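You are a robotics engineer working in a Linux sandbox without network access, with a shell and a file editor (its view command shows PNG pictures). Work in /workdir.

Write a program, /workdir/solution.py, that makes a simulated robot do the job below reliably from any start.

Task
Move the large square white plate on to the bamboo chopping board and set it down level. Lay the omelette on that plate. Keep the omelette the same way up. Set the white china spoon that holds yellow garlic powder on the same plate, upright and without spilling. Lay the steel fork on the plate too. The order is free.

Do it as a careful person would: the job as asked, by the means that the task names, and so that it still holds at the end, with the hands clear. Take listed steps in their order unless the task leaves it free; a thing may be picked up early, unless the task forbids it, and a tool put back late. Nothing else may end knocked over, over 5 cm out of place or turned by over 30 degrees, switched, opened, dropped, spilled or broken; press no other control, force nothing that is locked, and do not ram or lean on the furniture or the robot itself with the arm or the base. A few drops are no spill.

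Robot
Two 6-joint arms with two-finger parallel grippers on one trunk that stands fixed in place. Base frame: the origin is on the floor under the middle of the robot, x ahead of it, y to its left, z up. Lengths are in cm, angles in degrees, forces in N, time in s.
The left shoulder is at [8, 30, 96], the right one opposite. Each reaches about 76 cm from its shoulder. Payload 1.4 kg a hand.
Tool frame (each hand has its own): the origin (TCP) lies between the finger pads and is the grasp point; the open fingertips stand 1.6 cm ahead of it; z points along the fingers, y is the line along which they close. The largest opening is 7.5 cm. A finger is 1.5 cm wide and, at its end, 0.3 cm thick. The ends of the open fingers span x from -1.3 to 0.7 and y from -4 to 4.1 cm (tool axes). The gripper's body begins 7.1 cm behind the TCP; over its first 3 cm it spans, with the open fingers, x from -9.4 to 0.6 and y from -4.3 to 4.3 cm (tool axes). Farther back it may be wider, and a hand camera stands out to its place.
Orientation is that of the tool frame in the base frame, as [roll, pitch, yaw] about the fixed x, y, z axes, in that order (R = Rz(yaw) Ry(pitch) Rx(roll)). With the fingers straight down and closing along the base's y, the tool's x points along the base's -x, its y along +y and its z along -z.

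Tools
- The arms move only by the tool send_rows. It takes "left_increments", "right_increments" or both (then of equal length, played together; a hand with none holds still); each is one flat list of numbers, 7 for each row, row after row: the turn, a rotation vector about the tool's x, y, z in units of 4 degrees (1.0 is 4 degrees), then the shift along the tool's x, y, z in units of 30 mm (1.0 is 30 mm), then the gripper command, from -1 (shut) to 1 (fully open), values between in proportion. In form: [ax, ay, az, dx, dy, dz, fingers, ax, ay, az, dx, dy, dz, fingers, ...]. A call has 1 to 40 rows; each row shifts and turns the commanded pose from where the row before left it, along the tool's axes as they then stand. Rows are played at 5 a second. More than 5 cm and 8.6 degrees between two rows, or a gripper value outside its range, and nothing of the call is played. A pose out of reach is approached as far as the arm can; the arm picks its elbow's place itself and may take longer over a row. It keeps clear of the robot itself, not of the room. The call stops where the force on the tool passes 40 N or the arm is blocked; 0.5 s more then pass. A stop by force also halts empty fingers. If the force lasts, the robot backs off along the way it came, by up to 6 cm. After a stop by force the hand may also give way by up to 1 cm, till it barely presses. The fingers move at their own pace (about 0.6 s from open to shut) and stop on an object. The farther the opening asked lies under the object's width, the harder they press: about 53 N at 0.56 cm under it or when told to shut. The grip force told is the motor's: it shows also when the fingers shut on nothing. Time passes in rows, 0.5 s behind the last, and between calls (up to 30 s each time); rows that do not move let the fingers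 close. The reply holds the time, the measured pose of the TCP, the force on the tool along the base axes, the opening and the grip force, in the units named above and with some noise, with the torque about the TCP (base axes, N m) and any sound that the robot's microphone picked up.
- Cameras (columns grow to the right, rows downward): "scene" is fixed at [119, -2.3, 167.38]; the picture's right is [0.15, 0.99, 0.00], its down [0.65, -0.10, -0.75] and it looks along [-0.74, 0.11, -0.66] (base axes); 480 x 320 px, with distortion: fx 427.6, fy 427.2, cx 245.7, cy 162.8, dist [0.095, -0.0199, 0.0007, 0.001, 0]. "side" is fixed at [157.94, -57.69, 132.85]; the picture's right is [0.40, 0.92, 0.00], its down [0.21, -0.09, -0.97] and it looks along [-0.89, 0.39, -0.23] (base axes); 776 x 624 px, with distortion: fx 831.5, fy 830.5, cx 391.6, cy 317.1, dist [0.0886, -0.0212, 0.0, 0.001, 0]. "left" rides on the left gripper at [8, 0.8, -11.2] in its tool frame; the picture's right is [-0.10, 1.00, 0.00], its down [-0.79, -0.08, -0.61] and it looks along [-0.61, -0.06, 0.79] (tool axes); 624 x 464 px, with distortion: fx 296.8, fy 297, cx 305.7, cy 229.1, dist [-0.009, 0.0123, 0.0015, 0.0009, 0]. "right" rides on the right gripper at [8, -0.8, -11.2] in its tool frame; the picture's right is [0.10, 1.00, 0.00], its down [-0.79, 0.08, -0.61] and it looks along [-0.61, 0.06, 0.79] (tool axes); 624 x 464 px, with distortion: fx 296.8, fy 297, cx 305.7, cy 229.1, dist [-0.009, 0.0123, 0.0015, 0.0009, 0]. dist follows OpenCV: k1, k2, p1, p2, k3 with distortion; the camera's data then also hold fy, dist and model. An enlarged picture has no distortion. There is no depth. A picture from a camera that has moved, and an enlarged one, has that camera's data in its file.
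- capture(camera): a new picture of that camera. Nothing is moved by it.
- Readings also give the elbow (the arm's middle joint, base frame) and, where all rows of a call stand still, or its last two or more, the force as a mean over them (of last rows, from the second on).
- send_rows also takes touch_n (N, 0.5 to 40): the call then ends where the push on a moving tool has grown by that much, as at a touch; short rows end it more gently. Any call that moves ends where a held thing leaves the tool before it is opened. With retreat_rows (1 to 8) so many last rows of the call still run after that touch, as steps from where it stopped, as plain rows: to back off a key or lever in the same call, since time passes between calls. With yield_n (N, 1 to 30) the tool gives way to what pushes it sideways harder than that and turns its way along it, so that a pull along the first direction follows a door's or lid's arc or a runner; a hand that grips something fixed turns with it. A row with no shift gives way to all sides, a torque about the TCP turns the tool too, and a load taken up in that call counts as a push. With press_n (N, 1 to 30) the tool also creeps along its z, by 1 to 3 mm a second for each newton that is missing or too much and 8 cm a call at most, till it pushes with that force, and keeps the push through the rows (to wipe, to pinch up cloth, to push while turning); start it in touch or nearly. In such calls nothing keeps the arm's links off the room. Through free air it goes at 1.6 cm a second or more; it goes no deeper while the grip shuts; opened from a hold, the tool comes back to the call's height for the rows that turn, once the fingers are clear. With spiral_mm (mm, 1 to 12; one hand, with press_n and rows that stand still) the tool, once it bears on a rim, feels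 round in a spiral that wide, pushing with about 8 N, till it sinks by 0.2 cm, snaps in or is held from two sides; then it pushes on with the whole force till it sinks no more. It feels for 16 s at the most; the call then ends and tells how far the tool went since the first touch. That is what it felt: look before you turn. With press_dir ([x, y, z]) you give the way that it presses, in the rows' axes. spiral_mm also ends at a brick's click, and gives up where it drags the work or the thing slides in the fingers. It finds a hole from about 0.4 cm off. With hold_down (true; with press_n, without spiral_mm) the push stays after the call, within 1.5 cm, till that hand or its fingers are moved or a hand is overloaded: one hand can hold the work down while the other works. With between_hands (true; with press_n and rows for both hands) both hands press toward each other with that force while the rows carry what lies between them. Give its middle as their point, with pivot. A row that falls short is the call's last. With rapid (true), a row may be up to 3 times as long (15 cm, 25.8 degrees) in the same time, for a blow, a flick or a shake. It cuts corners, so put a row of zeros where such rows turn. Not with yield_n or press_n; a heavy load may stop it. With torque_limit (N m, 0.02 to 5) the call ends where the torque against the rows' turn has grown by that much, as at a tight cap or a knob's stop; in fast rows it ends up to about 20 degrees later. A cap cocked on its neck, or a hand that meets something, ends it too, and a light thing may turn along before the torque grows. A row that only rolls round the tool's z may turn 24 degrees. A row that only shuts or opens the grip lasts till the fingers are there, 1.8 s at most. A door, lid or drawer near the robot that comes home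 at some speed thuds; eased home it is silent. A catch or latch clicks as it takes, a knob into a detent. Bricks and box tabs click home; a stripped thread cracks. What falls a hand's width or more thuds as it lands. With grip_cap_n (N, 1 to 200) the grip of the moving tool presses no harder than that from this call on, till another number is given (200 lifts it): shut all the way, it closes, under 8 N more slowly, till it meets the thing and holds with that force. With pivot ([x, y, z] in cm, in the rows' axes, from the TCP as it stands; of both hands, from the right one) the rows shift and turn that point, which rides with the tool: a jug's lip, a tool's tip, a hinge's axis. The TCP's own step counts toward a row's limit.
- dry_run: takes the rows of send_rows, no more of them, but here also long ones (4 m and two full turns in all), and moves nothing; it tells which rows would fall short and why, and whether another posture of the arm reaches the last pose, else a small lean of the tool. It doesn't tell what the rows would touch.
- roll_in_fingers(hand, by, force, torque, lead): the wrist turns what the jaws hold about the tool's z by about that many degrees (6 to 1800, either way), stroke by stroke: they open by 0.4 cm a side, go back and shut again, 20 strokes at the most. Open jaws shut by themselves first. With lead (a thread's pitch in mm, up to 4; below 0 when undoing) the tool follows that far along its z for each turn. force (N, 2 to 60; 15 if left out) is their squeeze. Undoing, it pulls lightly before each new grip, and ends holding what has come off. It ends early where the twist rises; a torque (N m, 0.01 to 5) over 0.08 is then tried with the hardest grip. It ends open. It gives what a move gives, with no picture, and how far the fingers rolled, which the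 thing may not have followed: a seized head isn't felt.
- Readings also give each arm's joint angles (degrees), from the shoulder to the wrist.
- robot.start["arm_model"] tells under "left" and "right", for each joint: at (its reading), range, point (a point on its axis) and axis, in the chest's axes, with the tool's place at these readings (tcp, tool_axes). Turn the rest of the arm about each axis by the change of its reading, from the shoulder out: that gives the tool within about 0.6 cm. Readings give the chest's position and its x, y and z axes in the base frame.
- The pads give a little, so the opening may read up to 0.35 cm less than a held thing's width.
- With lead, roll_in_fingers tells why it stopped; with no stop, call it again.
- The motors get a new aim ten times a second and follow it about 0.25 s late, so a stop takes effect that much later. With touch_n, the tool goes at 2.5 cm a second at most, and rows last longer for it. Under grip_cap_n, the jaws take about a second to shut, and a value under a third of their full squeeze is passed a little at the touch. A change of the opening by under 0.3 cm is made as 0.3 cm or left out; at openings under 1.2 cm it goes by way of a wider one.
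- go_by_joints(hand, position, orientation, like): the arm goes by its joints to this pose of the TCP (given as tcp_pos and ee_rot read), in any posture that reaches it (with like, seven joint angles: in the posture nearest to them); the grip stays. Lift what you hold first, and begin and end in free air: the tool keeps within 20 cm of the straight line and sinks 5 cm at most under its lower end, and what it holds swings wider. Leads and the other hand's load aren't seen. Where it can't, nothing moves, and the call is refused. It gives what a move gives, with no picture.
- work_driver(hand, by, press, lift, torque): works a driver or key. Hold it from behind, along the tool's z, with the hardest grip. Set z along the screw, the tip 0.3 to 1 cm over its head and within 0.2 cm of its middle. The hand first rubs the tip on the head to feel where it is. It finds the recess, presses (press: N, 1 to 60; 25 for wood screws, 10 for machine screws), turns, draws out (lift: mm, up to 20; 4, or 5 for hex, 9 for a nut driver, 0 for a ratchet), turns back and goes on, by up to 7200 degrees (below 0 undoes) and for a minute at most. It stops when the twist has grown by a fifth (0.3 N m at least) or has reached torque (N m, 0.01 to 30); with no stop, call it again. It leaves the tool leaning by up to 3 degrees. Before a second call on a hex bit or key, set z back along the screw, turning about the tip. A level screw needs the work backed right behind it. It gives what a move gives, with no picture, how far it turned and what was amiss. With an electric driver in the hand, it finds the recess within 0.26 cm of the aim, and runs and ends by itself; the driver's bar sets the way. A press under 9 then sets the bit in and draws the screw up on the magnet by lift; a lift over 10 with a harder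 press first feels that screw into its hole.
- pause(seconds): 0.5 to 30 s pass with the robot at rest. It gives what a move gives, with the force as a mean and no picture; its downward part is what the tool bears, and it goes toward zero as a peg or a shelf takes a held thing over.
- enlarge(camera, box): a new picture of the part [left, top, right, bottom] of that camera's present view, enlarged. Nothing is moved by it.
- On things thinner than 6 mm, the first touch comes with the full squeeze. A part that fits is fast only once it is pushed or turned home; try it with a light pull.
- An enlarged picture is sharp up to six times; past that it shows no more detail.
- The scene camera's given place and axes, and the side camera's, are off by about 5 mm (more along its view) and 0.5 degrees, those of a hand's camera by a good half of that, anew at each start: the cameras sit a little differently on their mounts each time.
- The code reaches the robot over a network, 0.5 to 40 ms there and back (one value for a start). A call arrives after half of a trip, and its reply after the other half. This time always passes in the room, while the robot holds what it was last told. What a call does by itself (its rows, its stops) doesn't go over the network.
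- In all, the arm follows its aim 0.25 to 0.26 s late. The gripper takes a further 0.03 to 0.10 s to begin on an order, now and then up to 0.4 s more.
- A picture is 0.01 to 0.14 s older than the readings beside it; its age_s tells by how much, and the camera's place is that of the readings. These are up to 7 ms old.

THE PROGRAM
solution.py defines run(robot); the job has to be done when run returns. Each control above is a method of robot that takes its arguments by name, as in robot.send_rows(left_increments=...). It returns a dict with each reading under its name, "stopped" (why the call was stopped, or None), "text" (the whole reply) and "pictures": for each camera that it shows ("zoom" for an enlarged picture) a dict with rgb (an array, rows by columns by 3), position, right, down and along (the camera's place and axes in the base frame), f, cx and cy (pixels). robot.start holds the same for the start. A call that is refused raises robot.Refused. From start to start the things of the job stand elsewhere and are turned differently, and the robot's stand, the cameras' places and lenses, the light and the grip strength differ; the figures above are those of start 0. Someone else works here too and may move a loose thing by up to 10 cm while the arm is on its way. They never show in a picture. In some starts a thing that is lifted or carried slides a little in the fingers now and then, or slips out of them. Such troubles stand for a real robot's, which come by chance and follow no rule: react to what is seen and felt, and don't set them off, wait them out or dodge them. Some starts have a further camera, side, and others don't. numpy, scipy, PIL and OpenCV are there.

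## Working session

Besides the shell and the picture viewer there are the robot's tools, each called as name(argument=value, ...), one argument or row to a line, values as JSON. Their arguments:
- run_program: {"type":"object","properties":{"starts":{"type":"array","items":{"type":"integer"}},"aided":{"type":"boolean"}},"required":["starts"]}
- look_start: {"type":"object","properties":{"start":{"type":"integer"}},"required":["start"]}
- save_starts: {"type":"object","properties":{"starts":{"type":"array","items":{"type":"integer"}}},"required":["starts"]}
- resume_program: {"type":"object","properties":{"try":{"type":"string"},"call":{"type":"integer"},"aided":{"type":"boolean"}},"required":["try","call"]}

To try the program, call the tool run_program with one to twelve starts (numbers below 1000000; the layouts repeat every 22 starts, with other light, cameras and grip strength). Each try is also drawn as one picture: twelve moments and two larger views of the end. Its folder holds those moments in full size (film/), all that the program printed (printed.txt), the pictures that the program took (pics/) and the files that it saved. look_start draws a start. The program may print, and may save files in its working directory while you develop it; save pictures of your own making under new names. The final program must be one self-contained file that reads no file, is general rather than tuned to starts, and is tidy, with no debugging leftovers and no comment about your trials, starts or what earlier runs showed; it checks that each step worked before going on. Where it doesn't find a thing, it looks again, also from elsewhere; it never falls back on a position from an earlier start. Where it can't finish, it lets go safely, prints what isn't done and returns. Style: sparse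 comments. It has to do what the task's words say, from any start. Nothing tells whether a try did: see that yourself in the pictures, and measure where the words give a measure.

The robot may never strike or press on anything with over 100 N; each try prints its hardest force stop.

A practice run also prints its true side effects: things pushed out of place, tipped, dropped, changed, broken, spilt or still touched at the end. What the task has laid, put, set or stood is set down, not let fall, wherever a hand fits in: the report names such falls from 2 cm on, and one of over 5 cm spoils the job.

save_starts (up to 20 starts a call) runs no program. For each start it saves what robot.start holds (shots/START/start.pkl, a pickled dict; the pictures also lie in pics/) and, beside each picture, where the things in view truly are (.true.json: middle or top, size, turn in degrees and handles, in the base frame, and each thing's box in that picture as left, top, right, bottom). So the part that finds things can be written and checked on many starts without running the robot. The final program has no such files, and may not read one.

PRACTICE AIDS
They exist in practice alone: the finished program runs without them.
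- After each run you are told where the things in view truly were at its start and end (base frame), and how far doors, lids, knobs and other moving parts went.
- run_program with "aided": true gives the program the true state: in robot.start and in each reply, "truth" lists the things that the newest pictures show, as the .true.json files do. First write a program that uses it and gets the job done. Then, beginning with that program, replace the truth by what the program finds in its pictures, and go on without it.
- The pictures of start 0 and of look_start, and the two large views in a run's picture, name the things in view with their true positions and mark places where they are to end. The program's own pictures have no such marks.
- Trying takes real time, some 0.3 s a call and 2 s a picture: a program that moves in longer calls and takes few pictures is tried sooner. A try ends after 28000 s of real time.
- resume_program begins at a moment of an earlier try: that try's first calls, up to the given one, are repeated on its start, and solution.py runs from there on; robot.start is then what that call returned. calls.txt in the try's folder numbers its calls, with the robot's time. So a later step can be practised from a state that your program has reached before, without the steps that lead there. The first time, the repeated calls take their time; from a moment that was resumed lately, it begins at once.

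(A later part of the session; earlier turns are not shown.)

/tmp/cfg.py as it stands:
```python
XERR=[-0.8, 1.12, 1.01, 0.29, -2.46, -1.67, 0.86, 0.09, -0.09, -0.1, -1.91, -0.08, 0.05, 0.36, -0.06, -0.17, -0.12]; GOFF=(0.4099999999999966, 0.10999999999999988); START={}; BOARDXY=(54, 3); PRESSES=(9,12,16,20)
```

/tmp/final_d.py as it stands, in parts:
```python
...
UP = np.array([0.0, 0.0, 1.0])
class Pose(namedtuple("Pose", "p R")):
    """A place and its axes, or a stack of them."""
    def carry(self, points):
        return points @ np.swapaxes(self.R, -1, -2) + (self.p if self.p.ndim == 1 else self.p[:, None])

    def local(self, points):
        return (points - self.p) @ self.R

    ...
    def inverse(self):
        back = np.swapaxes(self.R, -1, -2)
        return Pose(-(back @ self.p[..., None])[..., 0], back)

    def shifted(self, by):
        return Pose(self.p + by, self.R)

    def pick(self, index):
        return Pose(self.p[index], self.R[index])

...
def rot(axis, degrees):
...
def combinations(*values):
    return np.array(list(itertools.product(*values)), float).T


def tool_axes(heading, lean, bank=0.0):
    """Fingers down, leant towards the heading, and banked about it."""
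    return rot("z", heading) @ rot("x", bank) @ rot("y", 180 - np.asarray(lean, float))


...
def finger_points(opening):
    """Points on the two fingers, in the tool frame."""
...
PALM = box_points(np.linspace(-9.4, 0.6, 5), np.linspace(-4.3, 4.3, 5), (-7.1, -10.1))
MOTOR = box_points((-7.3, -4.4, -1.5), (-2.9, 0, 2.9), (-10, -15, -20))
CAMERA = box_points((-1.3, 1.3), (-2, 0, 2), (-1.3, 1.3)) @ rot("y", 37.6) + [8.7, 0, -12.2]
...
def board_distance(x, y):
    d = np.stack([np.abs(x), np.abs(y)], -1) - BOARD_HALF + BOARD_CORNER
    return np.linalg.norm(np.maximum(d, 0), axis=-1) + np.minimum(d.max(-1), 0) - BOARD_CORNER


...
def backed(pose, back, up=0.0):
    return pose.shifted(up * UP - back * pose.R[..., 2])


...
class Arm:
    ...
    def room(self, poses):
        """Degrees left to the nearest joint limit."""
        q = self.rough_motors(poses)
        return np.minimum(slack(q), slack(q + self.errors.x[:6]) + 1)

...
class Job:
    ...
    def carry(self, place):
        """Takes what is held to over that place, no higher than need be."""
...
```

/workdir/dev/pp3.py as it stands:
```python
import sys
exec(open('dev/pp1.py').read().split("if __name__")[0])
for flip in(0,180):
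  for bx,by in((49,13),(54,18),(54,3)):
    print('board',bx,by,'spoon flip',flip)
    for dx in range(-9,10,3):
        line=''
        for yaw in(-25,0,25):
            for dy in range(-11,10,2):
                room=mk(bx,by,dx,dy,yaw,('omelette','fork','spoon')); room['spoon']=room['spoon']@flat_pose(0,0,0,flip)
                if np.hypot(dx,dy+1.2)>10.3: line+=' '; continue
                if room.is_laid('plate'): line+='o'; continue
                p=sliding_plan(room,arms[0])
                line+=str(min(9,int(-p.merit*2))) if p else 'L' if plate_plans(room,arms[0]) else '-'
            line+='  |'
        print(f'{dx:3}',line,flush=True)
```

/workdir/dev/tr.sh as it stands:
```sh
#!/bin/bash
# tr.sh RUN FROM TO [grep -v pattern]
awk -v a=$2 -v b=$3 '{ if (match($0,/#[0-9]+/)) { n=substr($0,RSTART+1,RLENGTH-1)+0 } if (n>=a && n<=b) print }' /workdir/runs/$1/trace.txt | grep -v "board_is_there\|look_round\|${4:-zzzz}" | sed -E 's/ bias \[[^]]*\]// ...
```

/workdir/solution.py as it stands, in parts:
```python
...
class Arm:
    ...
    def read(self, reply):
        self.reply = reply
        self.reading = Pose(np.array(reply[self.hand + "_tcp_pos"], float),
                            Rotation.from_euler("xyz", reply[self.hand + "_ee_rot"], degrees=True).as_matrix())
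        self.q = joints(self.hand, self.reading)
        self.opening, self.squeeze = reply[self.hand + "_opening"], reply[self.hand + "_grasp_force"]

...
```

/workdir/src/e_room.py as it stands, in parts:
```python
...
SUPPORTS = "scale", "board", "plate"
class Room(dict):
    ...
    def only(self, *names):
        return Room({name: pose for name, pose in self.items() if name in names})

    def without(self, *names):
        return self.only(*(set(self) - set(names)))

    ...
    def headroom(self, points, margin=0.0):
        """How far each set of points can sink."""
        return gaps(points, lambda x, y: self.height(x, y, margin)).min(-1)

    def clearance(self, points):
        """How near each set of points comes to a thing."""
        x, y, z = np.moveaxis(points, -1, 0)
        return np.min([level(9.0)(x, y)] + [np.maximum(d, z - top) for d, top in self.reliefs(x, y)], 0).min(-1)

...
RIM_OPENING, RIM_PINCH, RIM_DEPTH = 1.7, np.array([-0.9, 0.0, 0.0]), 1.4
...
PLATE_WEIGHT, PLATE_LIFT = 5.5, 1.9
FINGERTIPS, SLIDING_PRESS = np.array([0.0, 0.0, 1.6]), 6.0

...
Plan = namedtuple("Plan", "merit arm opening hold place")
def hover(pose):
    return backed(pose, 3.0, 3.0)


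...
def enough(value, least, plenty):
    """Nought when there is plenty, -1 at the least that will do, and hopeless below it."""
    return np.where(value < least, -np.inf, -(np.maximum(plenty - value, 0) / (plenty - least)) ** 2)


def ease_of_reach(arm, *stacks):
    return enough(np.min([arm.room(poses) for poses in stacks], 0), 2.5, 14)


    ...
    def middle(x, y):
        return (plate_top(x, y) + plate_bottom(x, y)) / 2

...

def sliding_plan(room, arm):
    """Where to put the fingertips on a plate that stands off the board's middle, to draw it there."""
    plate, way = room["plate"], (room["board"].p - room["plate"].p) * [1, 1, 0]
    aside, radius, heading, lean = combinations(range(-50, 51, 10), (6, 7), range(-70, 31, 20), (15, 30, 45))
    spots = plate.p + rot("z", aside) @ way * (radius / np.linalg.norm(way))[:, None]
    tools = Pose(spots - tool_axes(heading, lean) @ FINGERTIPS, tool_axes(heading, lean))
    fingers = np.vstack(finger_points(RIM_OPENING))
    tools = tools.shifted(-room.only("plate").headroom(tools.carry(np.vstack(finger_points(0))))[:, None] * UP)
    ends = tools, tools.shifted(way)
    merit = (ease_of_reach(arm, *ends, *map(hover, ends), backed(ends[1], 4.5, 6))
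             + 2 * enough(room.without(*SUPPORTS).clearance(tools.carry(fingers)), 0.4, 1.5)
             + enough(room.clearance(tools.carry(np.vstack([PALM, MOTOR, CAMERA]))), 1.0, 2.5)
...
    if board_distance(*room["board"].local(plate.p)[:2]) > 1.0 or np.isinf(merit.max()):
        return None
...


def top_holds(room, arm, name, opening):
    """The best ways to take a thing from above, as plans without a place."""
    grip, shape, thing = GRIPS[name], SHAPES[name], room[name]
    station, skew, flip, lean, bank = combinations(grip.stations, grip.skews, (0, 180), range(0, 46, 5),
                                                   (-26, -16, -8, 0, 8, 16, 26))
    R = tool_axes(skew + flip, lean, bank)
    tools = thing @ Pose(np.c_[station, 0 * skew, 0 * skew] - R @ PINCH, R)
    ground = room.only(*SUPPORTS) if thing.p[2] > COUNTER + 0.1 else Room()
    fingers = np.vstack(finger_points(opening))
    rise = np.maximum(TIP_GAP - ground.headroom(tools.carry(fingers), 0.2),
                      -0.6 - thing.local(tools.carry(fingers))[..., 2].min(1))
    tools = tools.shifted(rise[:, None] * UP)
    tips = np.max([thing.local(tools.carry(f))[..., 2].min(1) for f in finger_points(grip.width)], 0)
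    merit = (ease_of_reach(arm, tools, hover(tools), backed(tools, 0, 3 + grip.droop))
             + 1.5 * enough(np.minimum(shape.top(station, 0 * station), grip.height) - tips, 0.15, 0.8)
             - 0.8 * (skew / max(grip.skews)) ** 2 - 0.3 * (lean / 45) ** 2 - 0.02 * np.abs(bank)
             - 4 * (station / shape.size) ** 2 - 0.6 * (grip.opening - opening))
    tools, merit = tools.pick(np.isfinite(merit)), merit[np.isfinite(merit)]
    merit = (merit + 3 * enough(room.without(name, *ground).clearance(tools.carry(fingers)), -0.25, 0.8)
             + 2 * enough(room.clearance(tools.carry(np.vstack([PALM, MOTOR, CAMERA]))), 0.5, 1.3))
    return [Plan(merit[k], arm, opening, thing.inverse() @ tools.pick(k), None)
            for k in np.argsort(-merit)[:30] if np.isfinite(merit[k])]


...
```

resume_program(
  try="057_start529",
  call=167,
  aided=true,
)

```text
start 529: the program ran to its end; ended at 361 s after 19 calls; force stops 0; side effects: none; picture: runs/059_start529/film.png
truly, at the start (base frame, cm): square dinner plate middle [55.0, -22.0, 93.1], turned -90.0 degrees; chopping board top [55.7, 0.5, 91.7], turned 0.0 degrees; omelette middle [51.5, 23.0, 91.0]; china garlic spoon middle [58.8, 29.0, 91.4], turned 113.0 degrees; fork middle [41.5, 28.7, 91.1], turned -78.0 degrees; kitchen scale middle [53.0, -22.0, 90.9], turned -90.0 degrees; top right island drawer middle [62.7, -28.0, 77.9], slid to 0.0 (shut 0.0, open 47.5); bamboo chopping board middle [54.0, 3.0, 90.9], turned 0.0 degrees; island cupboard door middle [42.9, 29.9, 51.0], turned to 0.0 degrees (shut 0.0, open 108.0); second right island drawer middle [62.7, -28.0, 63.5], slid to 0.0 (shut 0.0, open 47.5)
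truly, at the end (base frame, cm): square dinner plate middle [54.0, 3.2, 93.0], turned -77.0 degrees; chopping board top [55.7, 0.5, 91.7], turned 0.0 degrees; omelette middle [51.1, -0.2, 93.6]; china garlic spoon middle [58.1, 6.5, 93.9], turned 154.0 degrees; fork middle [54.0, 4.1, 94.0], turned -29.0 degrees; kitchen scale tare button middle [44.4, -27.5, 91.9], slid to -0.0 (shut 0.0, open 0.2); kitchen scale middle [53.0, -22.0, 90.9], turned -90.0 degrees
truly, parts that move: top right island drawer slides from 0 (shut) to 475 (open) mm: 0 at the start, 0 to 0 on the way, 0 at the end; island cupboard door turns from 0 (shut) to 108 (open) degrees: 0 at the start, 0 to 0 on the way, 0 at the end; second right island drawer slides from 0 (shut) to 475 (open) mm: 0 at the start, 0 to 0 on the way, 0 at the end; kitchen scale tare button slides from 0 (shut) to 2 (open) mm: -0 at the start, -0 to -0 on the way, -0 at the end
#5 glide miss [-0.06  0.2  -0.15] [0.1 0.5 0.1] z=94.99 bias [-0.2   0.16 -0.05 -0.6  -0.08  0.06] F=[-6.3, 4.0, -2.2] o=0.0
#6 glide miss [0.33 0.02 0.41] [-0.3 -0.6  0.3] z=94.85 bias [-0.2   0.16 -0.05 -0.6  -0.08  0.06] F=[1.2, 0.3, 2.4] o=0.0
#7 lower miss [ 0.31 -0.02  0.17] [-0.4 -0.8  0.3] z=94.62 bias [-0.2   0.16 -0.05 -0.6  -0.08  0.06] F=[1.3, 0.9, 2.3] o=0.0
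      TRUE #8 fork [58.7, -3.7, 94.0] yaw -27.0 tilt 6
      TRUE #9 square dinner plate [54.8, 1.7, 93.0] yaw -76.0 tilt 0
      TRUE #9 omelette [51.9, -1.8, 93.6] yaw None tilt None
      TRUE #9 china garlic spoon [58.8, 5.1, 93.9] yaw 155.0 tilt 0
      TRUE #9 fork [54.8, 2.7, 94.0] yaw -29.0 tilt 6
#9 glide miss [ 0.2  -1.64 -0.7 ] [-2.1 -0.2 -2. ] z=93.74 bias [-0.2   0.16 -0.05 -0.6  -0.08  0.06] F=[4.5, -6.3, 6.0] o=0.0
      TRUE #10 fork [54.8, 2.8, 94.0] yaw -29.0 tilt 6
      TRUE #11 square dinner plate [54.0, 3.1, 93.0] yaw -76.0 tilt 0
      TRUE #11 omelette [51.1, -0.4, 93.6] yaw None tilt None
      TRUE #11 china garlic spoon [58.1, 6.4, 93.9] yaw 155.0 tilt 0
      TRUE #11 fork [54.1, 4.1, 94.0] yaw -30.0 tilt 6
#11 settle miss [-0.47 -0.31 -0.67] [-0.1  1.4 -0.8] z=93.77 bias [ 0.52 -1.53 -0.2   1.3  -2.34  0.53] F=[-0.3, -2.6, 3.6] o=0.0
      TRUE #13 square dinner plate [54.0, 3.2, 93.0] yaw -77.0 tilt 0
      TRUE #13 omelette [51.1, -0.2, 93.6] yaw None tilt None
      TRUE #13 china garlic spoon [58.1, 6.5, 93.9] yaw 154.0 tilt 0
      TRUE #13 fork [54.0, 4.1, 94.0] yaw -29.0 tilt 5
#14 glide miss [ 0.32  0.24 -0.27] [-0.1  0.1  0.6] z=96.93 bias [0. 0. 0. 0. 0. 0.] F=[3.7, -2.7, 0.2] o=1.72
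#15 glide miss [ 0.13  0.22 -0.5 ] [0.  0.4 0.6] z=102.60 bias [-0.11 -0.22 -0.52  0.47  0.05  0.15] F=[0.3, -0.3, -2.7] o=1.72
RESULT 9 plan m=-0.41 lean=45 bank=0 hold=(-6.81 -1.23 2.64 y-137) place=(54.41 3.11 91.80 y-73) [ 4.7 -7.7] -> [0.  0.2] [54.  3. 90.]
```

```bash
cd /workdir; sed -i 's/^FINGERTIPS, SLIDING_PRESS = np.array(\[0.0, 0.0, 1.6\]), 6.0/FINGERTIPS, SLIDING_PRESS = np.array([0.0, 0.0, 1.6]), 11.0/' src/e_room.py; grep -n "SLIDING_PRESS" src/*.py; echo "SHOVE_AFTER=['omelette','fork','spoon','spoon']; SHOVE_DIR=(-100,-25); SHOVE_FAR=(6.5,10)" > /tmp/cfg.py; python3 dev/build.py dev/tp.py dev/trace.py /tmp/cfg.py dev/shove.py; python3 -c "exec(open('solution.py').read())"
```

```text
src/e_room.py:90:FINGERTIPS, SLIDING_PRESS = np.array([0.0, 0.0, 1.6]), 11.0
src/f_job.py:311:        arm.load = -SLIDING_PRESS, FINGERTIPS
```

run_program(
  starts=[535,523,529,531,518,532],
  aided=true,
)

```text
start 535: the program ran to its end; ended at 458 s after 261 calls; force stops 0; side effects: none; picture: runs/060_start535/film.png
truly, at the start (base frame, cm): square dinner plate middle [50.0, -12.0, 93.1], turned -90.0 degrees; chopping board top [50.7, 10.5, 91.7], turned 0.0 degrees; omelette middle [46.5, 33.0, 91.0]; china garlic spoon middle [52.1, 29.6, 91.4], turned -136.0 degrees; fork middle [41.3, 41.4, 91.1], turned 177.0 degrees; bamboo chopping board middle [49.0, 13.0, 90.9], turned 0.0 degrees; kitchen scale tare button middle [39.4, -17.5, 91.9], slid to -0.0 (shut 0.0, open 0.2); kitchen scale middle [48.0, -12.0, 90.9], turned -90.0 degrees
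truly, at the end (base frame, cm): square dinner plate middle [48.7, 13.5, 93.0], turned -91.0 degrees; chopping board top [50.7, 10.5, 91.7], turned 0.0 degrees; omelette middle [47.0, 9.4, 93.6]; china garlic spoon middle [52.6, 17.3, 93.9], turned 160.0 degrees; fork middle [49.0, 14.3, 94.1], turned 160.0 degrees; kitchen scale tare button middle [39.4, -17.5, 91.9], slid to -0.0 (shut 0.0, open 0.2); bamboo chopping board middle [49.0, 13.0, 90.9], turned 0.0 degrees
truly, parts that move: kitchen scale tare button slides from 0 (shut) to 2 (open) mm: -0 at the start, -0 to -0 on the way, -0 at the end; top right island drawer slides from 0 (shut) to 475 (open) mm: 0 at the start, 0 to 0 on the way, 0 at the end; second right island drawer slides from 0 (shut) to 475 (open) mm: 0 at the start, 0 to 0 on the way, 0 at the end; island cupboard door turns from 0 (shut) to 108 (open) degrees: 0 at the start, 0 to 0 on the way, 0 at the end
 spoon is not in the fingers
   #216 stopped in row 10 (left hand): the held thing left the tool; the commanded pose is now the measured on
#216 lay . spoon !! Slipped stopped in row 10 (left hand): the held thing left the tool; the commanded pose is
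real 1083

start 523: the program ran to its end; ended at 348 s after 190 calls; force stops 0; side effects: none; picture: runs/060_start523/film.png
truly, at the start (base frame, cm): square dinner plate middle [55.0, -7.0, 93.1], turned -90.0 degrees; chopping board top [55.7, 15.5, 91.7], turned 0.0 degrees; omelette middle [51.5, 38.0, 91.0]; china garlic spoon middle [56.2, 46.8, 91.4], turned -156.0 degrees; fork middle [42.8, 50.3, 91.1], turned -95.0 degrees; kitchen scale tare button middle [44.4, -12.5, 91.9], slid to -0.0 (shut 0.0, open 0.2); bamboo chopping board middle [54.0, 18.0, 90.9], turned 0.0 degrees; kitchen scale middle [53.0, -7.0, 90.9], turned -90.0 degrees; top right island drawer middle [62.7, -13.0, 77.9], slid to 0.0 (shut 0.0, open 47.5); island cupboard door middle [42.9, 44.9, 51.0], turned to 0.0 degrees (shut 0.0, open 108.0); second right island drawer middle [62.7, -13.0, 63.5], slid to 0.0 (shut 0.0, open 47.5)
truly, at the end (base frame, cm): square dinner plate middle [53.0, 19.3, 93.0], turned -80.0 degrees; chopping board top [55.7, 15.5, 91.7], turned 0.0 degrees; omelette middle [51.9, 15.0, 93.5]; china garlic spoon middle [54.9, 23.1, 93.9], turned 167.0 degrees; fork middle [52.3, 19.7, 94.2], turned 173.0 degrees; bamboo chopping board middle [54.0, 18.0, 90.9], turned 0.0 degrees
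truly, parts that move: kitchen scale tare button slides from 0 (shut) to 2 (open) mm: -0 at the start, -0 to -0 on the way, -0 at the end; top right island drawer slides from 0 (shut) to 475 (open) mm: 0 at the start, 0 to 0 on the way, 0 at the end; island cupboard door turns from 0 (shut) to 108 (open) degrees: 0 at the start, 0 to 0 on the way, 0 at the end; second right island drawer slides from 0 (shut) to 475 (open) mm: 0 at the start, 0 to 0 on the way, 0 at the end
#164 SHOVE !! after spoon [ 5.9 -6.6  2.1] -83.0 0
#183 SLID !! m=-0.5 [-1.   1.3  2.1] -80.0 0
real 768

start 529: the program ran to its end; ended at 371 s after 198 calls; force stops 0; side effects: none; picture: runs/060_start529/film.png
truly, at the start (base frame, cm): square dinner plate middle [55.0, -22.0, 93.1], turned -90.0 degrees; chopping board top [55.7, 0.5, 91.7], turned 0.0 degrees; omelette middle [51.5, 23.0, 91.0]; china garlic spoon middle [58.8, 29.0, 91.4], turned 113.0 degrees; fork middle [41.5, 28.7, 91.1], turned -78.0 degrees; kitchen scale middle [53.0, -22.0, 90.9], turned -90.0 degrees; top right island drawer middle [62.7, -28.0, 77.9], slid to 0.0 (shut 0.0, open 47.5); bamboo chopping board middle [54.0, 3.0, 90.9], turned 0.0 degrees; island cupboard door middle [42.9, 29.9, 51.0], turned to 0.0 degrees (shut 0.0, open 108.0); second right island drawer middle [62.7, -28.0, 63.5], slid to 0.0 (shut 0.0, open 47.5)
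truly, at the end (base frame, cm): square dinner plate middle [53.6, 3.1, 93.0], turned -73.0 degrees; chopping board top [55.7, 0.5, 91.7], turned 0.0 degrees; omelette middle [51.0, -0.3, 93.5]; china garlic spoon middle [57.2, 6.5, 93.9], turned 152.0 degrees; fork middle [52.9, 4.1, 94.0], turned -24.0 degrees; kitchen scale tare button middle [44.4, -27.5, 91.9], slid to -0.0 (shut 0.0, open 0.2); kitchen scale middle [53.0, -22.0, 90.9], turned -90.0 degrees
truly, parts that move: top right island drawer slides from 0 (shut) to 475 (open) mm: 0 at the start, 0 to 0 on the way, 0 at the end; island cupboard door turns from 0 (shut) to 108 (open) degrees: 0 at the start, 0 to 0 on the way, 0 at the end; second right island drawer slides from 0 (shut) to 475 (open) mm: 0 at the start, 0 to 0 on the way, 0 at the end; kitchen scale tare button slides from 0 (shut) to 2 (open) mm: -0 at the start, -0 to -0 on the way, -0 at the end
#167 SHOVE !! after spoon [ 4.4 -7.4  2.1] -72.0 0
#191 SLID !! m=-1.4 [-0.4  0.1  2.1] -73.0 0
real 851

start 531: the program ran to its end; ended at 376 s after 217 calls; force stops 0; side effects: none; picture: runs/060_start531/film.png
truly, at the start (base frame, cm): square dinner plate middle [55.0, -7.0, 93.1], turned -90.0 degrees; chopping board top [55.7, 15.5, 91.7], turned 0.0 degrees; omelette middle [51.5, 38.0, 91.0]; china garlic spoon middle [62.0, 39.9, 91.4], turned -90.0 degrees; fork middle [43.0, 42.0, 91.1], turned -90.0 degrees; kitchen scale tare button middle [44.4, -12.5, 91.9], slid to -0.0 (shut 0.0, open 0.2); bamboo chopping board middle [54.0, 18.0, 90.9], turned 0.0 degrees; kitchen scale middle [53.0, -7.0, 90.9], turned -90.0 degrees; top right island drawer middle [62.7, -13.0, 77.9], slid to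 0.0 (shut 0.0, open 47.5); island cupboard door middle [42.9, 44.9, 51.0], turned to 0.0 degrees (shut 0.0, open 108.0); second right island drawer middle [62.7, -13.0, 63.5], slid to 0.0 (shut 0.0, open 47.5)
truly, at the end (base frame, cm): square dinner plate middle [51.7, 17.5, 93.0], turned -110.0 degrees; chopping board top [55.7, 15.5, 91.7], turned 0.0 degrees; omelette middle [48.3, 14.3, 93.6]; china garlic spoon middle [52.9, 22.5, 93.9], turned -39.0 degrees; fork middle [52.5, 16.6, 94.1], turned 147.0 degrees; bamboo chopping board middle [54.0, 18.0, 90.9], turned 0.0 degrees; kitchen scale tare button middle [44.4, -12.5, 91.9], slid to -0.0 (shut 0.0, open 0.2)
truly, parts that move: kitchen scale tare button slides from 0 (shut) to 2 (open) mm: -0 at the start, -0 to -0 on the way, -0 at the end; top right island drawer slides from 0 (shut) to 475 (open) mm: 0 at the start, 0 to 0 on the way, 0 at the end; island cupboard door turns from 0 (shut) to 108 (open) degrees: 0 at the start, 0 to 0 on the way, 0 at the end; second right island drawer slides from 0 (shut) to 475 (open) mm: 0 at the start, 0 to 0 on the way, 0 at the end
#162 SHOVE !! after spoon [ 3.6 -6.3  2.1] -90.0 0
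#181 SLID !! m=-2.2 [ 2.9 -6.5  2.1] -94.0 0
#210 SLID !! m=-2.4 [-2.3 -0.5  2.1] -110.0 0
real 863

start 518: the program ran to its end; ended at 335 s after 193 calls; force stops 0; side effects: none; picture: runs/060_start518/film.png
truly, at the start (base frame, cm): square dinner plate middle [50.0, -22.0, 93.1], turned -90.0 degrees; chopping board top [50.7, 0.5, 91.7], turned 0.0 degrees; omelette middle [46.5, 23.0, 91.0]; china garlic spoon middle [56.9, 20.2, 91.4], turned -170.0 degrees; fork middle [43.2, 34.4, 91.1], turned 64.0 degrees; kitchen scale tare button middle [39.4, -27.5, 91.9], slid to -0.0 (shut 0.0, open 0.2); bamboo chopping board middle [49.0, 3.0, 90.9], turned 0.0 degrees; kitchen scale middle [48.0, -22.0, 90.9], turned -90.0 degrees
truly, at the end (base frame, cm): square dinner plate middle [48.8, 3.5, 93.0], turned -74.0 degrees; chopping board top [50.7, 0.5, 91.7], turned 0.0 degrees; omelette middle [45.2, 0.0, 93.7]; china garlic spoon middle [52.4, 7.2, 93.9], turned 152.0 degrees; fork middle [48.5, 4.1, 94.0], turned -31.0 degrees; kitchen scale tare button middle [39.4, -27.5, 91.9], slid to -0.0 (shut 0.0, open 0.2); kitchen scale middle [48.0, -22.0, 90.9], turned -90.0 degrees; bamboo chopping board middle [49.0, 3.0, 90.9], turned 0.0 degrees
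truly, parts that move: kitchen scale tare button slides from 0 (shut) to 2 (open) mm: -0 at the start, -0 to -0 on the way, -0 at the end; top right island drawer slides from 0 (shut) to 475 (open) mm: 0 at the start, 0 to 0 on the way, 0 at the end; second right island drawer slides from 0 (shut) to 475 (open) mm: 0 at the start, 0 to 0 on the way, 0 at the end
#132 SHOVE !! after fork [ 0.7 -8.9  2.1] -72.0 0
#155 SLID !! m=-0.2 [-0.2  0.5  2.1] -74.0 0
real 708

start 532: the program ran to its end; ended at 335 s after 193 calls; force stops 0; side effects: none; picture: runs/060_start532/film.png
truly, at the start (base frame, cm): square dinner plate middle [55.0, -7.0, 93.1], turned -90.0 degrees; chopping board top [55.7, 15.5, 91.7], turned 0.0 degrees; omelette middle [51.5, 38.0, 91.0]; china garlic spoon middle [61.9, 47.1, 91.4], turned 97.0 degrees; fork middle [46.0, 55.9, 91.1], turned -74.0 degrees; kitchen scale tare button middle [44.4, -12.5, 91.9], slid to -0.0 (shut 0.0, open 0.2); bamboo chopping board middle [54.0, 18.0, 90.9], turned 0.0 degrees; kitchen scale middle [53.0, -7.0, 90.9], turned -90.0 degrees; top right island drawer middle [62.7, -13.0, 77.9], slid to 0.0 (shut 0.0, open 47.5); island cupboard door middle [42.9, 44.9, 51.0], turned to 0.0 degrees (shut 0.0, open 108.0); second right island drawer middle [62.7, -13.0, 63.5], slid to 0.0 (shut 0.0, open 47.5)
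truly, at the end (base frame, cm): square dinner plate middle [54.2, 16.8, 93.0], turned -90.0 degrees; chopping board top [55.7, 15.5, 91.7], turned 0.0 degrees; omelette middle [52.8, 12.4, 93.6]; china garlic spoon middle [54.0, 21.7, 93.9], turned -32.0 degrees; fork middle [54.5, 17.3, 94.1], turned 167.0 degrees; bamboo chopping board middle [54.0, 18.0, 90.9], turned 0.0 degrees
truly, parts that move: kitchen scale tare button slides from 0 (shut) to 2 (open) mm: -0 at the start, -0 to -0 on the way, -0 at the end; top right island drawer slides from 0 (shut) to 475 (open) mm: 0 at the start, 0 to 0 on the way, 0 at the end; island cupboard door turns from 0 (shut) to 108 (open) degrees: 0 at the start, 0 to 0 on the way, 0 at the end; second right island drawer slides from 0 (shut) to 475 (open) mm: 0 at the start, 0 to 0 on the way, 0 at the end
#99 travel . left (51.68 31.61 100.40 y130) !! Trouble the left arm has no free way
#150 lay . spoon !! Lost the spoon is not in the fingers
real 756
```

```bash
cd /workdir; grep -h "!!" runs/060_start535/trace.txt | cut -c1-140; W=150 dev/tr.sh 060_start531 162 212 "1v\|omelette\|travel\|grip"; grep -h "!!" runs/060_start532/trace.txt | cut -c1-140; W=150 dev/tr.sh 060_start532 135 152 "travel\|grip"
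```

```text
#104 SHOVE !! after omelette [ 2.9 -8.6  2.1] -90.0 0
#134 SLID !! m=-0.2 [-0.3  0.5  2.1] -91.0 0
#189 lay . spoon !! Lost the spoon is not in the fingers
#216 lay . spoon !! Slipped stopped in row 10 (left hand): the held thing left the tool; the commanded pose is now the measured one
#162 SHOVE !! after spoon [ 3.6 -6.3 2.1] -90.0 0
#167 SLIDE m=-2.20 plan m=-2.20 lean=30 bank=0 hold=(-6.01 4.16 3.11 y-150) place=(53.66 19.02 91.80 y0)
#171 plate_has_moved . . 0.80 -> False
#172 glide miss [-0.11 0.11 -0.39] [ 0.2 0.6 -0. ] z=95.22 F=[1.0, -1.8, 2.0] o=0.0
#173 glide miss [ 0.01 0.14 -0.25] [0.1 0.3 0.2] z=94.66 F=[5.9, -2.8, 0.6] o=0.0
#173 lower miss [ 0.01 0.14 -0.25] [0.1 0.3 0.2] z=94.66 F=[5.9, -2.8, 0.6] o=0.0
 TRUE #175 plate [57.2, 11.9, 93.9] yaw -91.0 tilt 7
 TRUE #175 spoon [56.5, 17.2, 94.3] yaw -19.0 tilt 7
 TRUE #175 fork [57.7, 12.0, 94.9] yaw 166.0 tilt 11
#175 glide miss [ 0.68 -1.4 -0.04] [-3.2 -1.7 -0.8] z=94.86 F=[1.9, -2.6, 9.4] o=0.0
 TRUE #176 plate [57.1, 12.0, 94.1] yaw -91.0 tilt 9
 TRUE #176 spoon [56.5, 17.3, 94.4] yaw -19.0 tilt 9
 TRUE #176 fork [57.6, 12.1, 95.2] yaw 166.0 tilt 13
 TRUE #177 plate [57.0, 11.9, 94.2] yaw -92.0 tilt 9
 TRUE #177 spoon [56.4, 17.2, 94.4] yaw -20.0 tilt 9
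 TRUE #177 fork [57.5, 12.0, 95.2] yaw 165.0 tilt 13
#177 settle miss [ 0.36 -0.95 -0.26] [-2. -0.8 -0.7] z=94.65 F=[0.4, -3.1, 5.2] o=0.0
 TRUE #178 plate [57.0, 11.5, 93.0] yaw -94.0 tilt 0
 TRUE #178 spoon [56.7, 16.8, 93.9] yaw -23.0 tilt 0
 TRUE #178 fork [57.7, 11.5, 94.0] yaw 162.0 tilt 5
 TRUE #179 plate [56.9, 11.5, 93.0] yaw -94.0 tilt 0
 TRUE #179 fork [57.6, 11.5, 94.0] yaw 162.0 tilt 5
#180 glide miss [ 0.02 -0.01 -0.6 ] [0.2 0.6 0.3] z=98.93 F=[1.4, 0.8, -2.6] o=1.71
#181 glide miss [-0.13 -0.19 0.07] [-0.3 -0.3 -0.1] z=105.48 F=[-5.4, 1.1, -4.6] o=1.71
#181 SLID !! m=-2.2 [ 2.9 -6.5 2.1] -94.0 0
#187 find plate 3v (56.50 12.50 91.80 y86) score 0.57 off [-0.04 -0. 0.1 ] 0
#188 seek . .
#195 find spoon 3v (58.40 16.80 92.80 y-24) score 0.36 off [ 0.39 -0.3 0.4 ] -1
#196 seek . .
#196 SLIDE m=-2.45 plan m=-2.45 lean=45 bank=0 hold=(3.94 6.20 2.96 y125) place=(53.66 19.02 91.80 y85)
#200 plate_has_moved . . 0.80 -> False
#201 glide miss [ 0.03 -0.11 0.11] [-0.2 0. 0.2] z=95.57 F=[-2.8, 1.1, 0.5] o=0.0
#202 glide miss [ 0.04 -0.07 0.07] [-0. -0.3 -0.1] z=94.84 F=[0.3, -0.3, 2.0] o=0.0
#202 lower miss [ 0.04 -0.07 0.07] [-0. -0.3 -0.1] z=94.84 F=[0.3, -0.3, 2.0] o=0.0
 TRUE #203 fork [57.7, 11.4, 94.0] yaw 162.0 tilt 5
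 TRUE #204 plate [53.6, 14.7, 93.0] yaw -108.0 tilt 0
 TRUE #204 spoon [54.6, 19.8, 93.9] yaw -37.0 tilt 0
 TRUE #204 fork [54.4, 14.3, 94.0] yaw 149.0 tilt 5
#204 glide miss [ 1.05 -3.1 -0.97] [-6.4 -1.4 -3.5] z=93.79 F=[4.2, -5.3, 7.9] o=0.0
 TRUE #205 plate [53.5, 14.9, 93.0] yaw -108.0 tilt 0
 TRUE #205 spoon [54.5, 20.0, 93.9] yaw -37.0 tilt 0
 TRUE #205 fork [54.2, 14.5, 94.0] yaw 149.0 tilt 5
 TRUE #206 plate [51.8, 17.4, 93.0] yaw -110.0 tilt 0
 TRUE #206 spoon [53.0, 22.4, 93.9] yaw -39.0 tilt 0
 TRUE #206 fork [52.5, 16.9, 94.0] yaw 146.0 tilt 5
#206 settle miss [-0.5 -0.32 -0.92] [-0.7 2. -0.8] z=93.84 F=[0.5, -3.2, 4.0] o=0.0
 TRUE #208 plate [51.7, 17.5, 93.0] yaw -110.0 tilt 0
 TRUE #208 spoon [52.9, 22.5, 93.9] yaw -39.0 tilt 0
 TRUE #208 fork [52.6, 16.6, 94.1] yaw 147.0 tilt 5
 TRUE #209 fork [52.5, 16.6, 94.1] yaw 147.0 tilt 5
#209 glide miss [ 0.16 0.07 -0.54] [-0.1 0.5 0. ] z=96.88 F=[1.1, 1.1, -2.9] o=1.71
#210 glide miss [ 0.12 0.08 -0.12] [-0.1 0.2 0.2] z=103.05 F=[-4.8, 4.0, -4.0] o=1.71
#210 SLID !! m=-2.4 [-2.3 -0.5 2.1] -110.0 0
#99 travel . left (51.68 31.61 100.40 y130) !! Trouble the left arm has no free way
#150 lay . spoon !! Lost the spoon is not in the fingers
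#136 find fork 1v (53.27 17.90 93.24 y166) score 0.39 off [ 0.06 -0.06 0.84] -1
#137 find spoon 1v (60.28 49.32 90.00 y97) score 0.45 off [-0.06 -0.24 0. ] -0
#138 find omelette 1v (51.52 12.82 92.97 y-5) score 0.58 off [-0. -0.24 0.27] -8
#138 laying_plan . left spoon -> plan m=-1.10 lean=45 bank=0 hold=(-0.41 0.34 1.79 y140) place=(54.72 21.47 92.86 y-15)
#138 next_thing . -> spoon
#139 laying_plan . left spoon -> plan m=-1.10 lean=45 bank=0 hold=(-0.41 0.34 1.79 y140) place=(54.72 21.47 92.86 y-15)
#143 find spoon 2v (59.72 49.32 90.00 y103) score 0.22 off [-0.62 -0.24 0. ] 6
#143 close_in . spoon -> plan m=-1.10 lean=45 bank=0 hold=(-0.41 0.34 1.79 y140) place=(54.72 21.47 92.86 y-15)
#144 aim (59.72 49.32 90.00 y103)
#145 glide miss [ 0.15 -0.17 -0.33] [ 0.3 0.1 -0.1] z=94.26 F=[-8.1, -1.6, -1.9] o=6.01
#147 find spoon 2v (59.56 48.92 90.00 y108) score 0.11 off [-0.78 -0.64 0. ] 11
#147 aim (59.56 48.92 90.00 y108)
#148 glide miss [0.02 0.1 0.3 ] [-0. -0.1 0.1] z=92.79 F=[-1.8, -0.4, 0.2] o=6.01
#149 glide miss [0.05 0.17 0.03] [-0.1 0.1 0.2] z=91.82 F=[4.5, 0.9, 0.8] o=6.01
#149 lower miss [0.05 0.17 0.03] [-0.1 0.1 0.2] z=91.82 F=[4.5, 0.9, 0.8] o=6.01
 TRUE #150 spoon [62.4, 50.8, 91.4] yaw 65.0 tilt 0
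#150 lay . spoon !! Lost the spoon is not in the fingers
#152 glide miss [-0.04 0.06 0.08] [-0. 0. 0.1] z=94.50 F=[-6.6, 0.0, -1.5] o=5.02
```

```bash
cd /workdir; python3 - <<'E'
p='src/e_room.py'; s=open(p).read()
a=s.index("def sliding_plan"); b=s.index("def top_holds")
s=s[:a]+'''def sliding_plan(room, arm):
    """Where the shut fingers can catch the wall of the plate's well, to draw it to the board's middle."""
    plate, board = room["plate"], room["board"]
    if board_distance(*board.local(plate.p)[:2]) > 1.0:
        return None
    way = (board.p - plate.p) * [1, 1, 0]
    aside, radius, heading, lean = combinations(range(-50, 51, 10), (6, 7), range(-70, 31, 20), (15, 30, 45))
    spots, R = plate.p + rot("z", aside) @ way * (radius / np.linalg.norm(way))[:, None], tool_axes(heading, lean)
    shut, opened = (np.vstack(finger_points(gap)) for gap in (0, RIM_OPENING))
    tools = Pose(spots - R @ FINGERTIPS, R)
    tools = tools.shifted(-room.only("plate").headroom(tools.carry(shut))[:, None] * UP)
    ends = tools.shifted(way)
    merit = (ease_of_reach(arm, tools, ends, hover(tools), hover(ends), backed(ends, 4.5, 6))
             + 2 * enough(room.without(*SUPPORTS).clearance(tools.carry(opened)), 0.4, 1.5)
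             + enough(room.clearance(tools.carry(np.vstack([PALM, MOTOR, CAMERA]))), 1.0, 2.5)
             - (aside / 40) ** 2 - 0.3 * (radius - 6) - 0.3 * lean / 45)
    if np.isinf(merit.max()):
        return None
    return Plan(merit.max(), arm, 0, plate.inverse() @ tools.pick(merit.argmax()), plate.shifted(way))


'''+s[b:]
open(p,'w').write(s)
E
python3 dev/pp3.py src | head -8; python3 dev/build.py; awk 'length>120{print FILENAME": "FNR}' solution.py; python3 -m pyflakes solution.py 2>&1 | head; grep -n "print(\|open(\|truth\|DEV" solution.py; diff /tmp/final_d.py solution.py | grep '^[<>]' | grep -v "^> *$" | sed -n '28,110p'; cp solution.py /tmp/final_e.py; cp -r src /tmp/src_061; md5sum solution.py
```

```text
board 49 13 spoon flip 0
 -9    5LLL6     |   LLLLL     |   LLLLL     |
 -6  2345ooLLL   | 46LLooLLL   | LLLLooLLL   |
 -3 11123ooLLL   |3334LooLLL   |67LLLooLLL   |
  0 11111ooLLLL  |11111ooLLLL  |33333oo7777  |
  3 11123ooLLL   |11111oo457   |22111oo234   |
  6  2322oo57L   | 1112oo234   | 1111oo223   |
  9    22234     |   23222     |   11222     |
python3.13: No module named pyflakes
1544:    print("Not done:", "; ".join(STEPS[name] for name in job.undone()), f"({trouble})")
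>         self.dropped, self.misses, self.searches, self.slides = set(), Counter(), 0, 0
<         before, load = self.room["plate"], [name for name in GRIPS if self.room.is_laid(name)]
>         before = self.room["plate"]
<         self.room["plate"] = pose
<         for name in load:
<             self.room[name] = pose @ before.inverse() @ self.room[name]
>         self.room = self.room.with_plate_at(pose)
<         raise Trouble("the plate is out of reach")
>         return None
<         self.room["plate"] = end
>         self.room = self.room.with_plate_at(end)
<     def move_plate(self):
<         plan = self.plate_plan()
>     def move_plate(self, plan):
<         self.room["plate"] = place
>         self.room = self.room.with_plate_at(place)
>         self.release()
>     def slide_plate(self, plan):
>         arm, touch, goal = plan.arm, self.room["plate"] @ plan.hold, plan.place @ plan.hold
>         arm.grip(plan.opening)
>         self.travel(arm, hover(touch))
>         self.check_plate()
>         self.slides += 1
>         self.at_work = arm, "plate"
>         arm.lower(touch)
>         arm.load = -SLIDING_PRESS, FINGERTIPS
>         arm.trace([touch] * 3, free=False)
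>         arm.glide(goal, 0.4, free=False)
>         arm.settle(goal, 0.8, tries=2)
>         self.room = self.room.with_plate_at(plan.place)
>     def see_to_plate(self):
>         """Slides it if it is on the board already, or else lifts it; tells whether either could be tried."""
>         if self.slides < 4 and (plan := sliding_plan(self.room, self.left)):
>             self.slide_plate(plan)
>         elif plan := self.plate_plan():
>             self.move_plate(plan)
>         return plan is not None
<         for name in (set(undone) | self.dropped) & set(self.room):
>         for name in (set(undone) | self.dropped) & set(self.room) & set(GRIPS):
<         name = "plate" if "plate" in self.undone() else self.next_thing()
<         if name == "plate":
<             self.move_plate()
<         elif name:
>         if "plate" in self.undone() and self.see_to_plate():
>             return False
>         name = self.next_thing()
>         if name:
8e6223a720b3a432d609d817d8f9e561  solution.py
Traceback (most recent call last):
  File "/workdir/dev/pp3.py", line 16, in <module>
    print(f'{dx:3}',line,flush=True)
    ~~~~~^^^^^^^^^^^^^^^^^^^^^^^^^^^
BrokenPipeError: [Errno 32] Broken pipe
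Exception ignored on flushing sys.stdout:
BrokenPipeError: [Errno 32] Broken pipe
```

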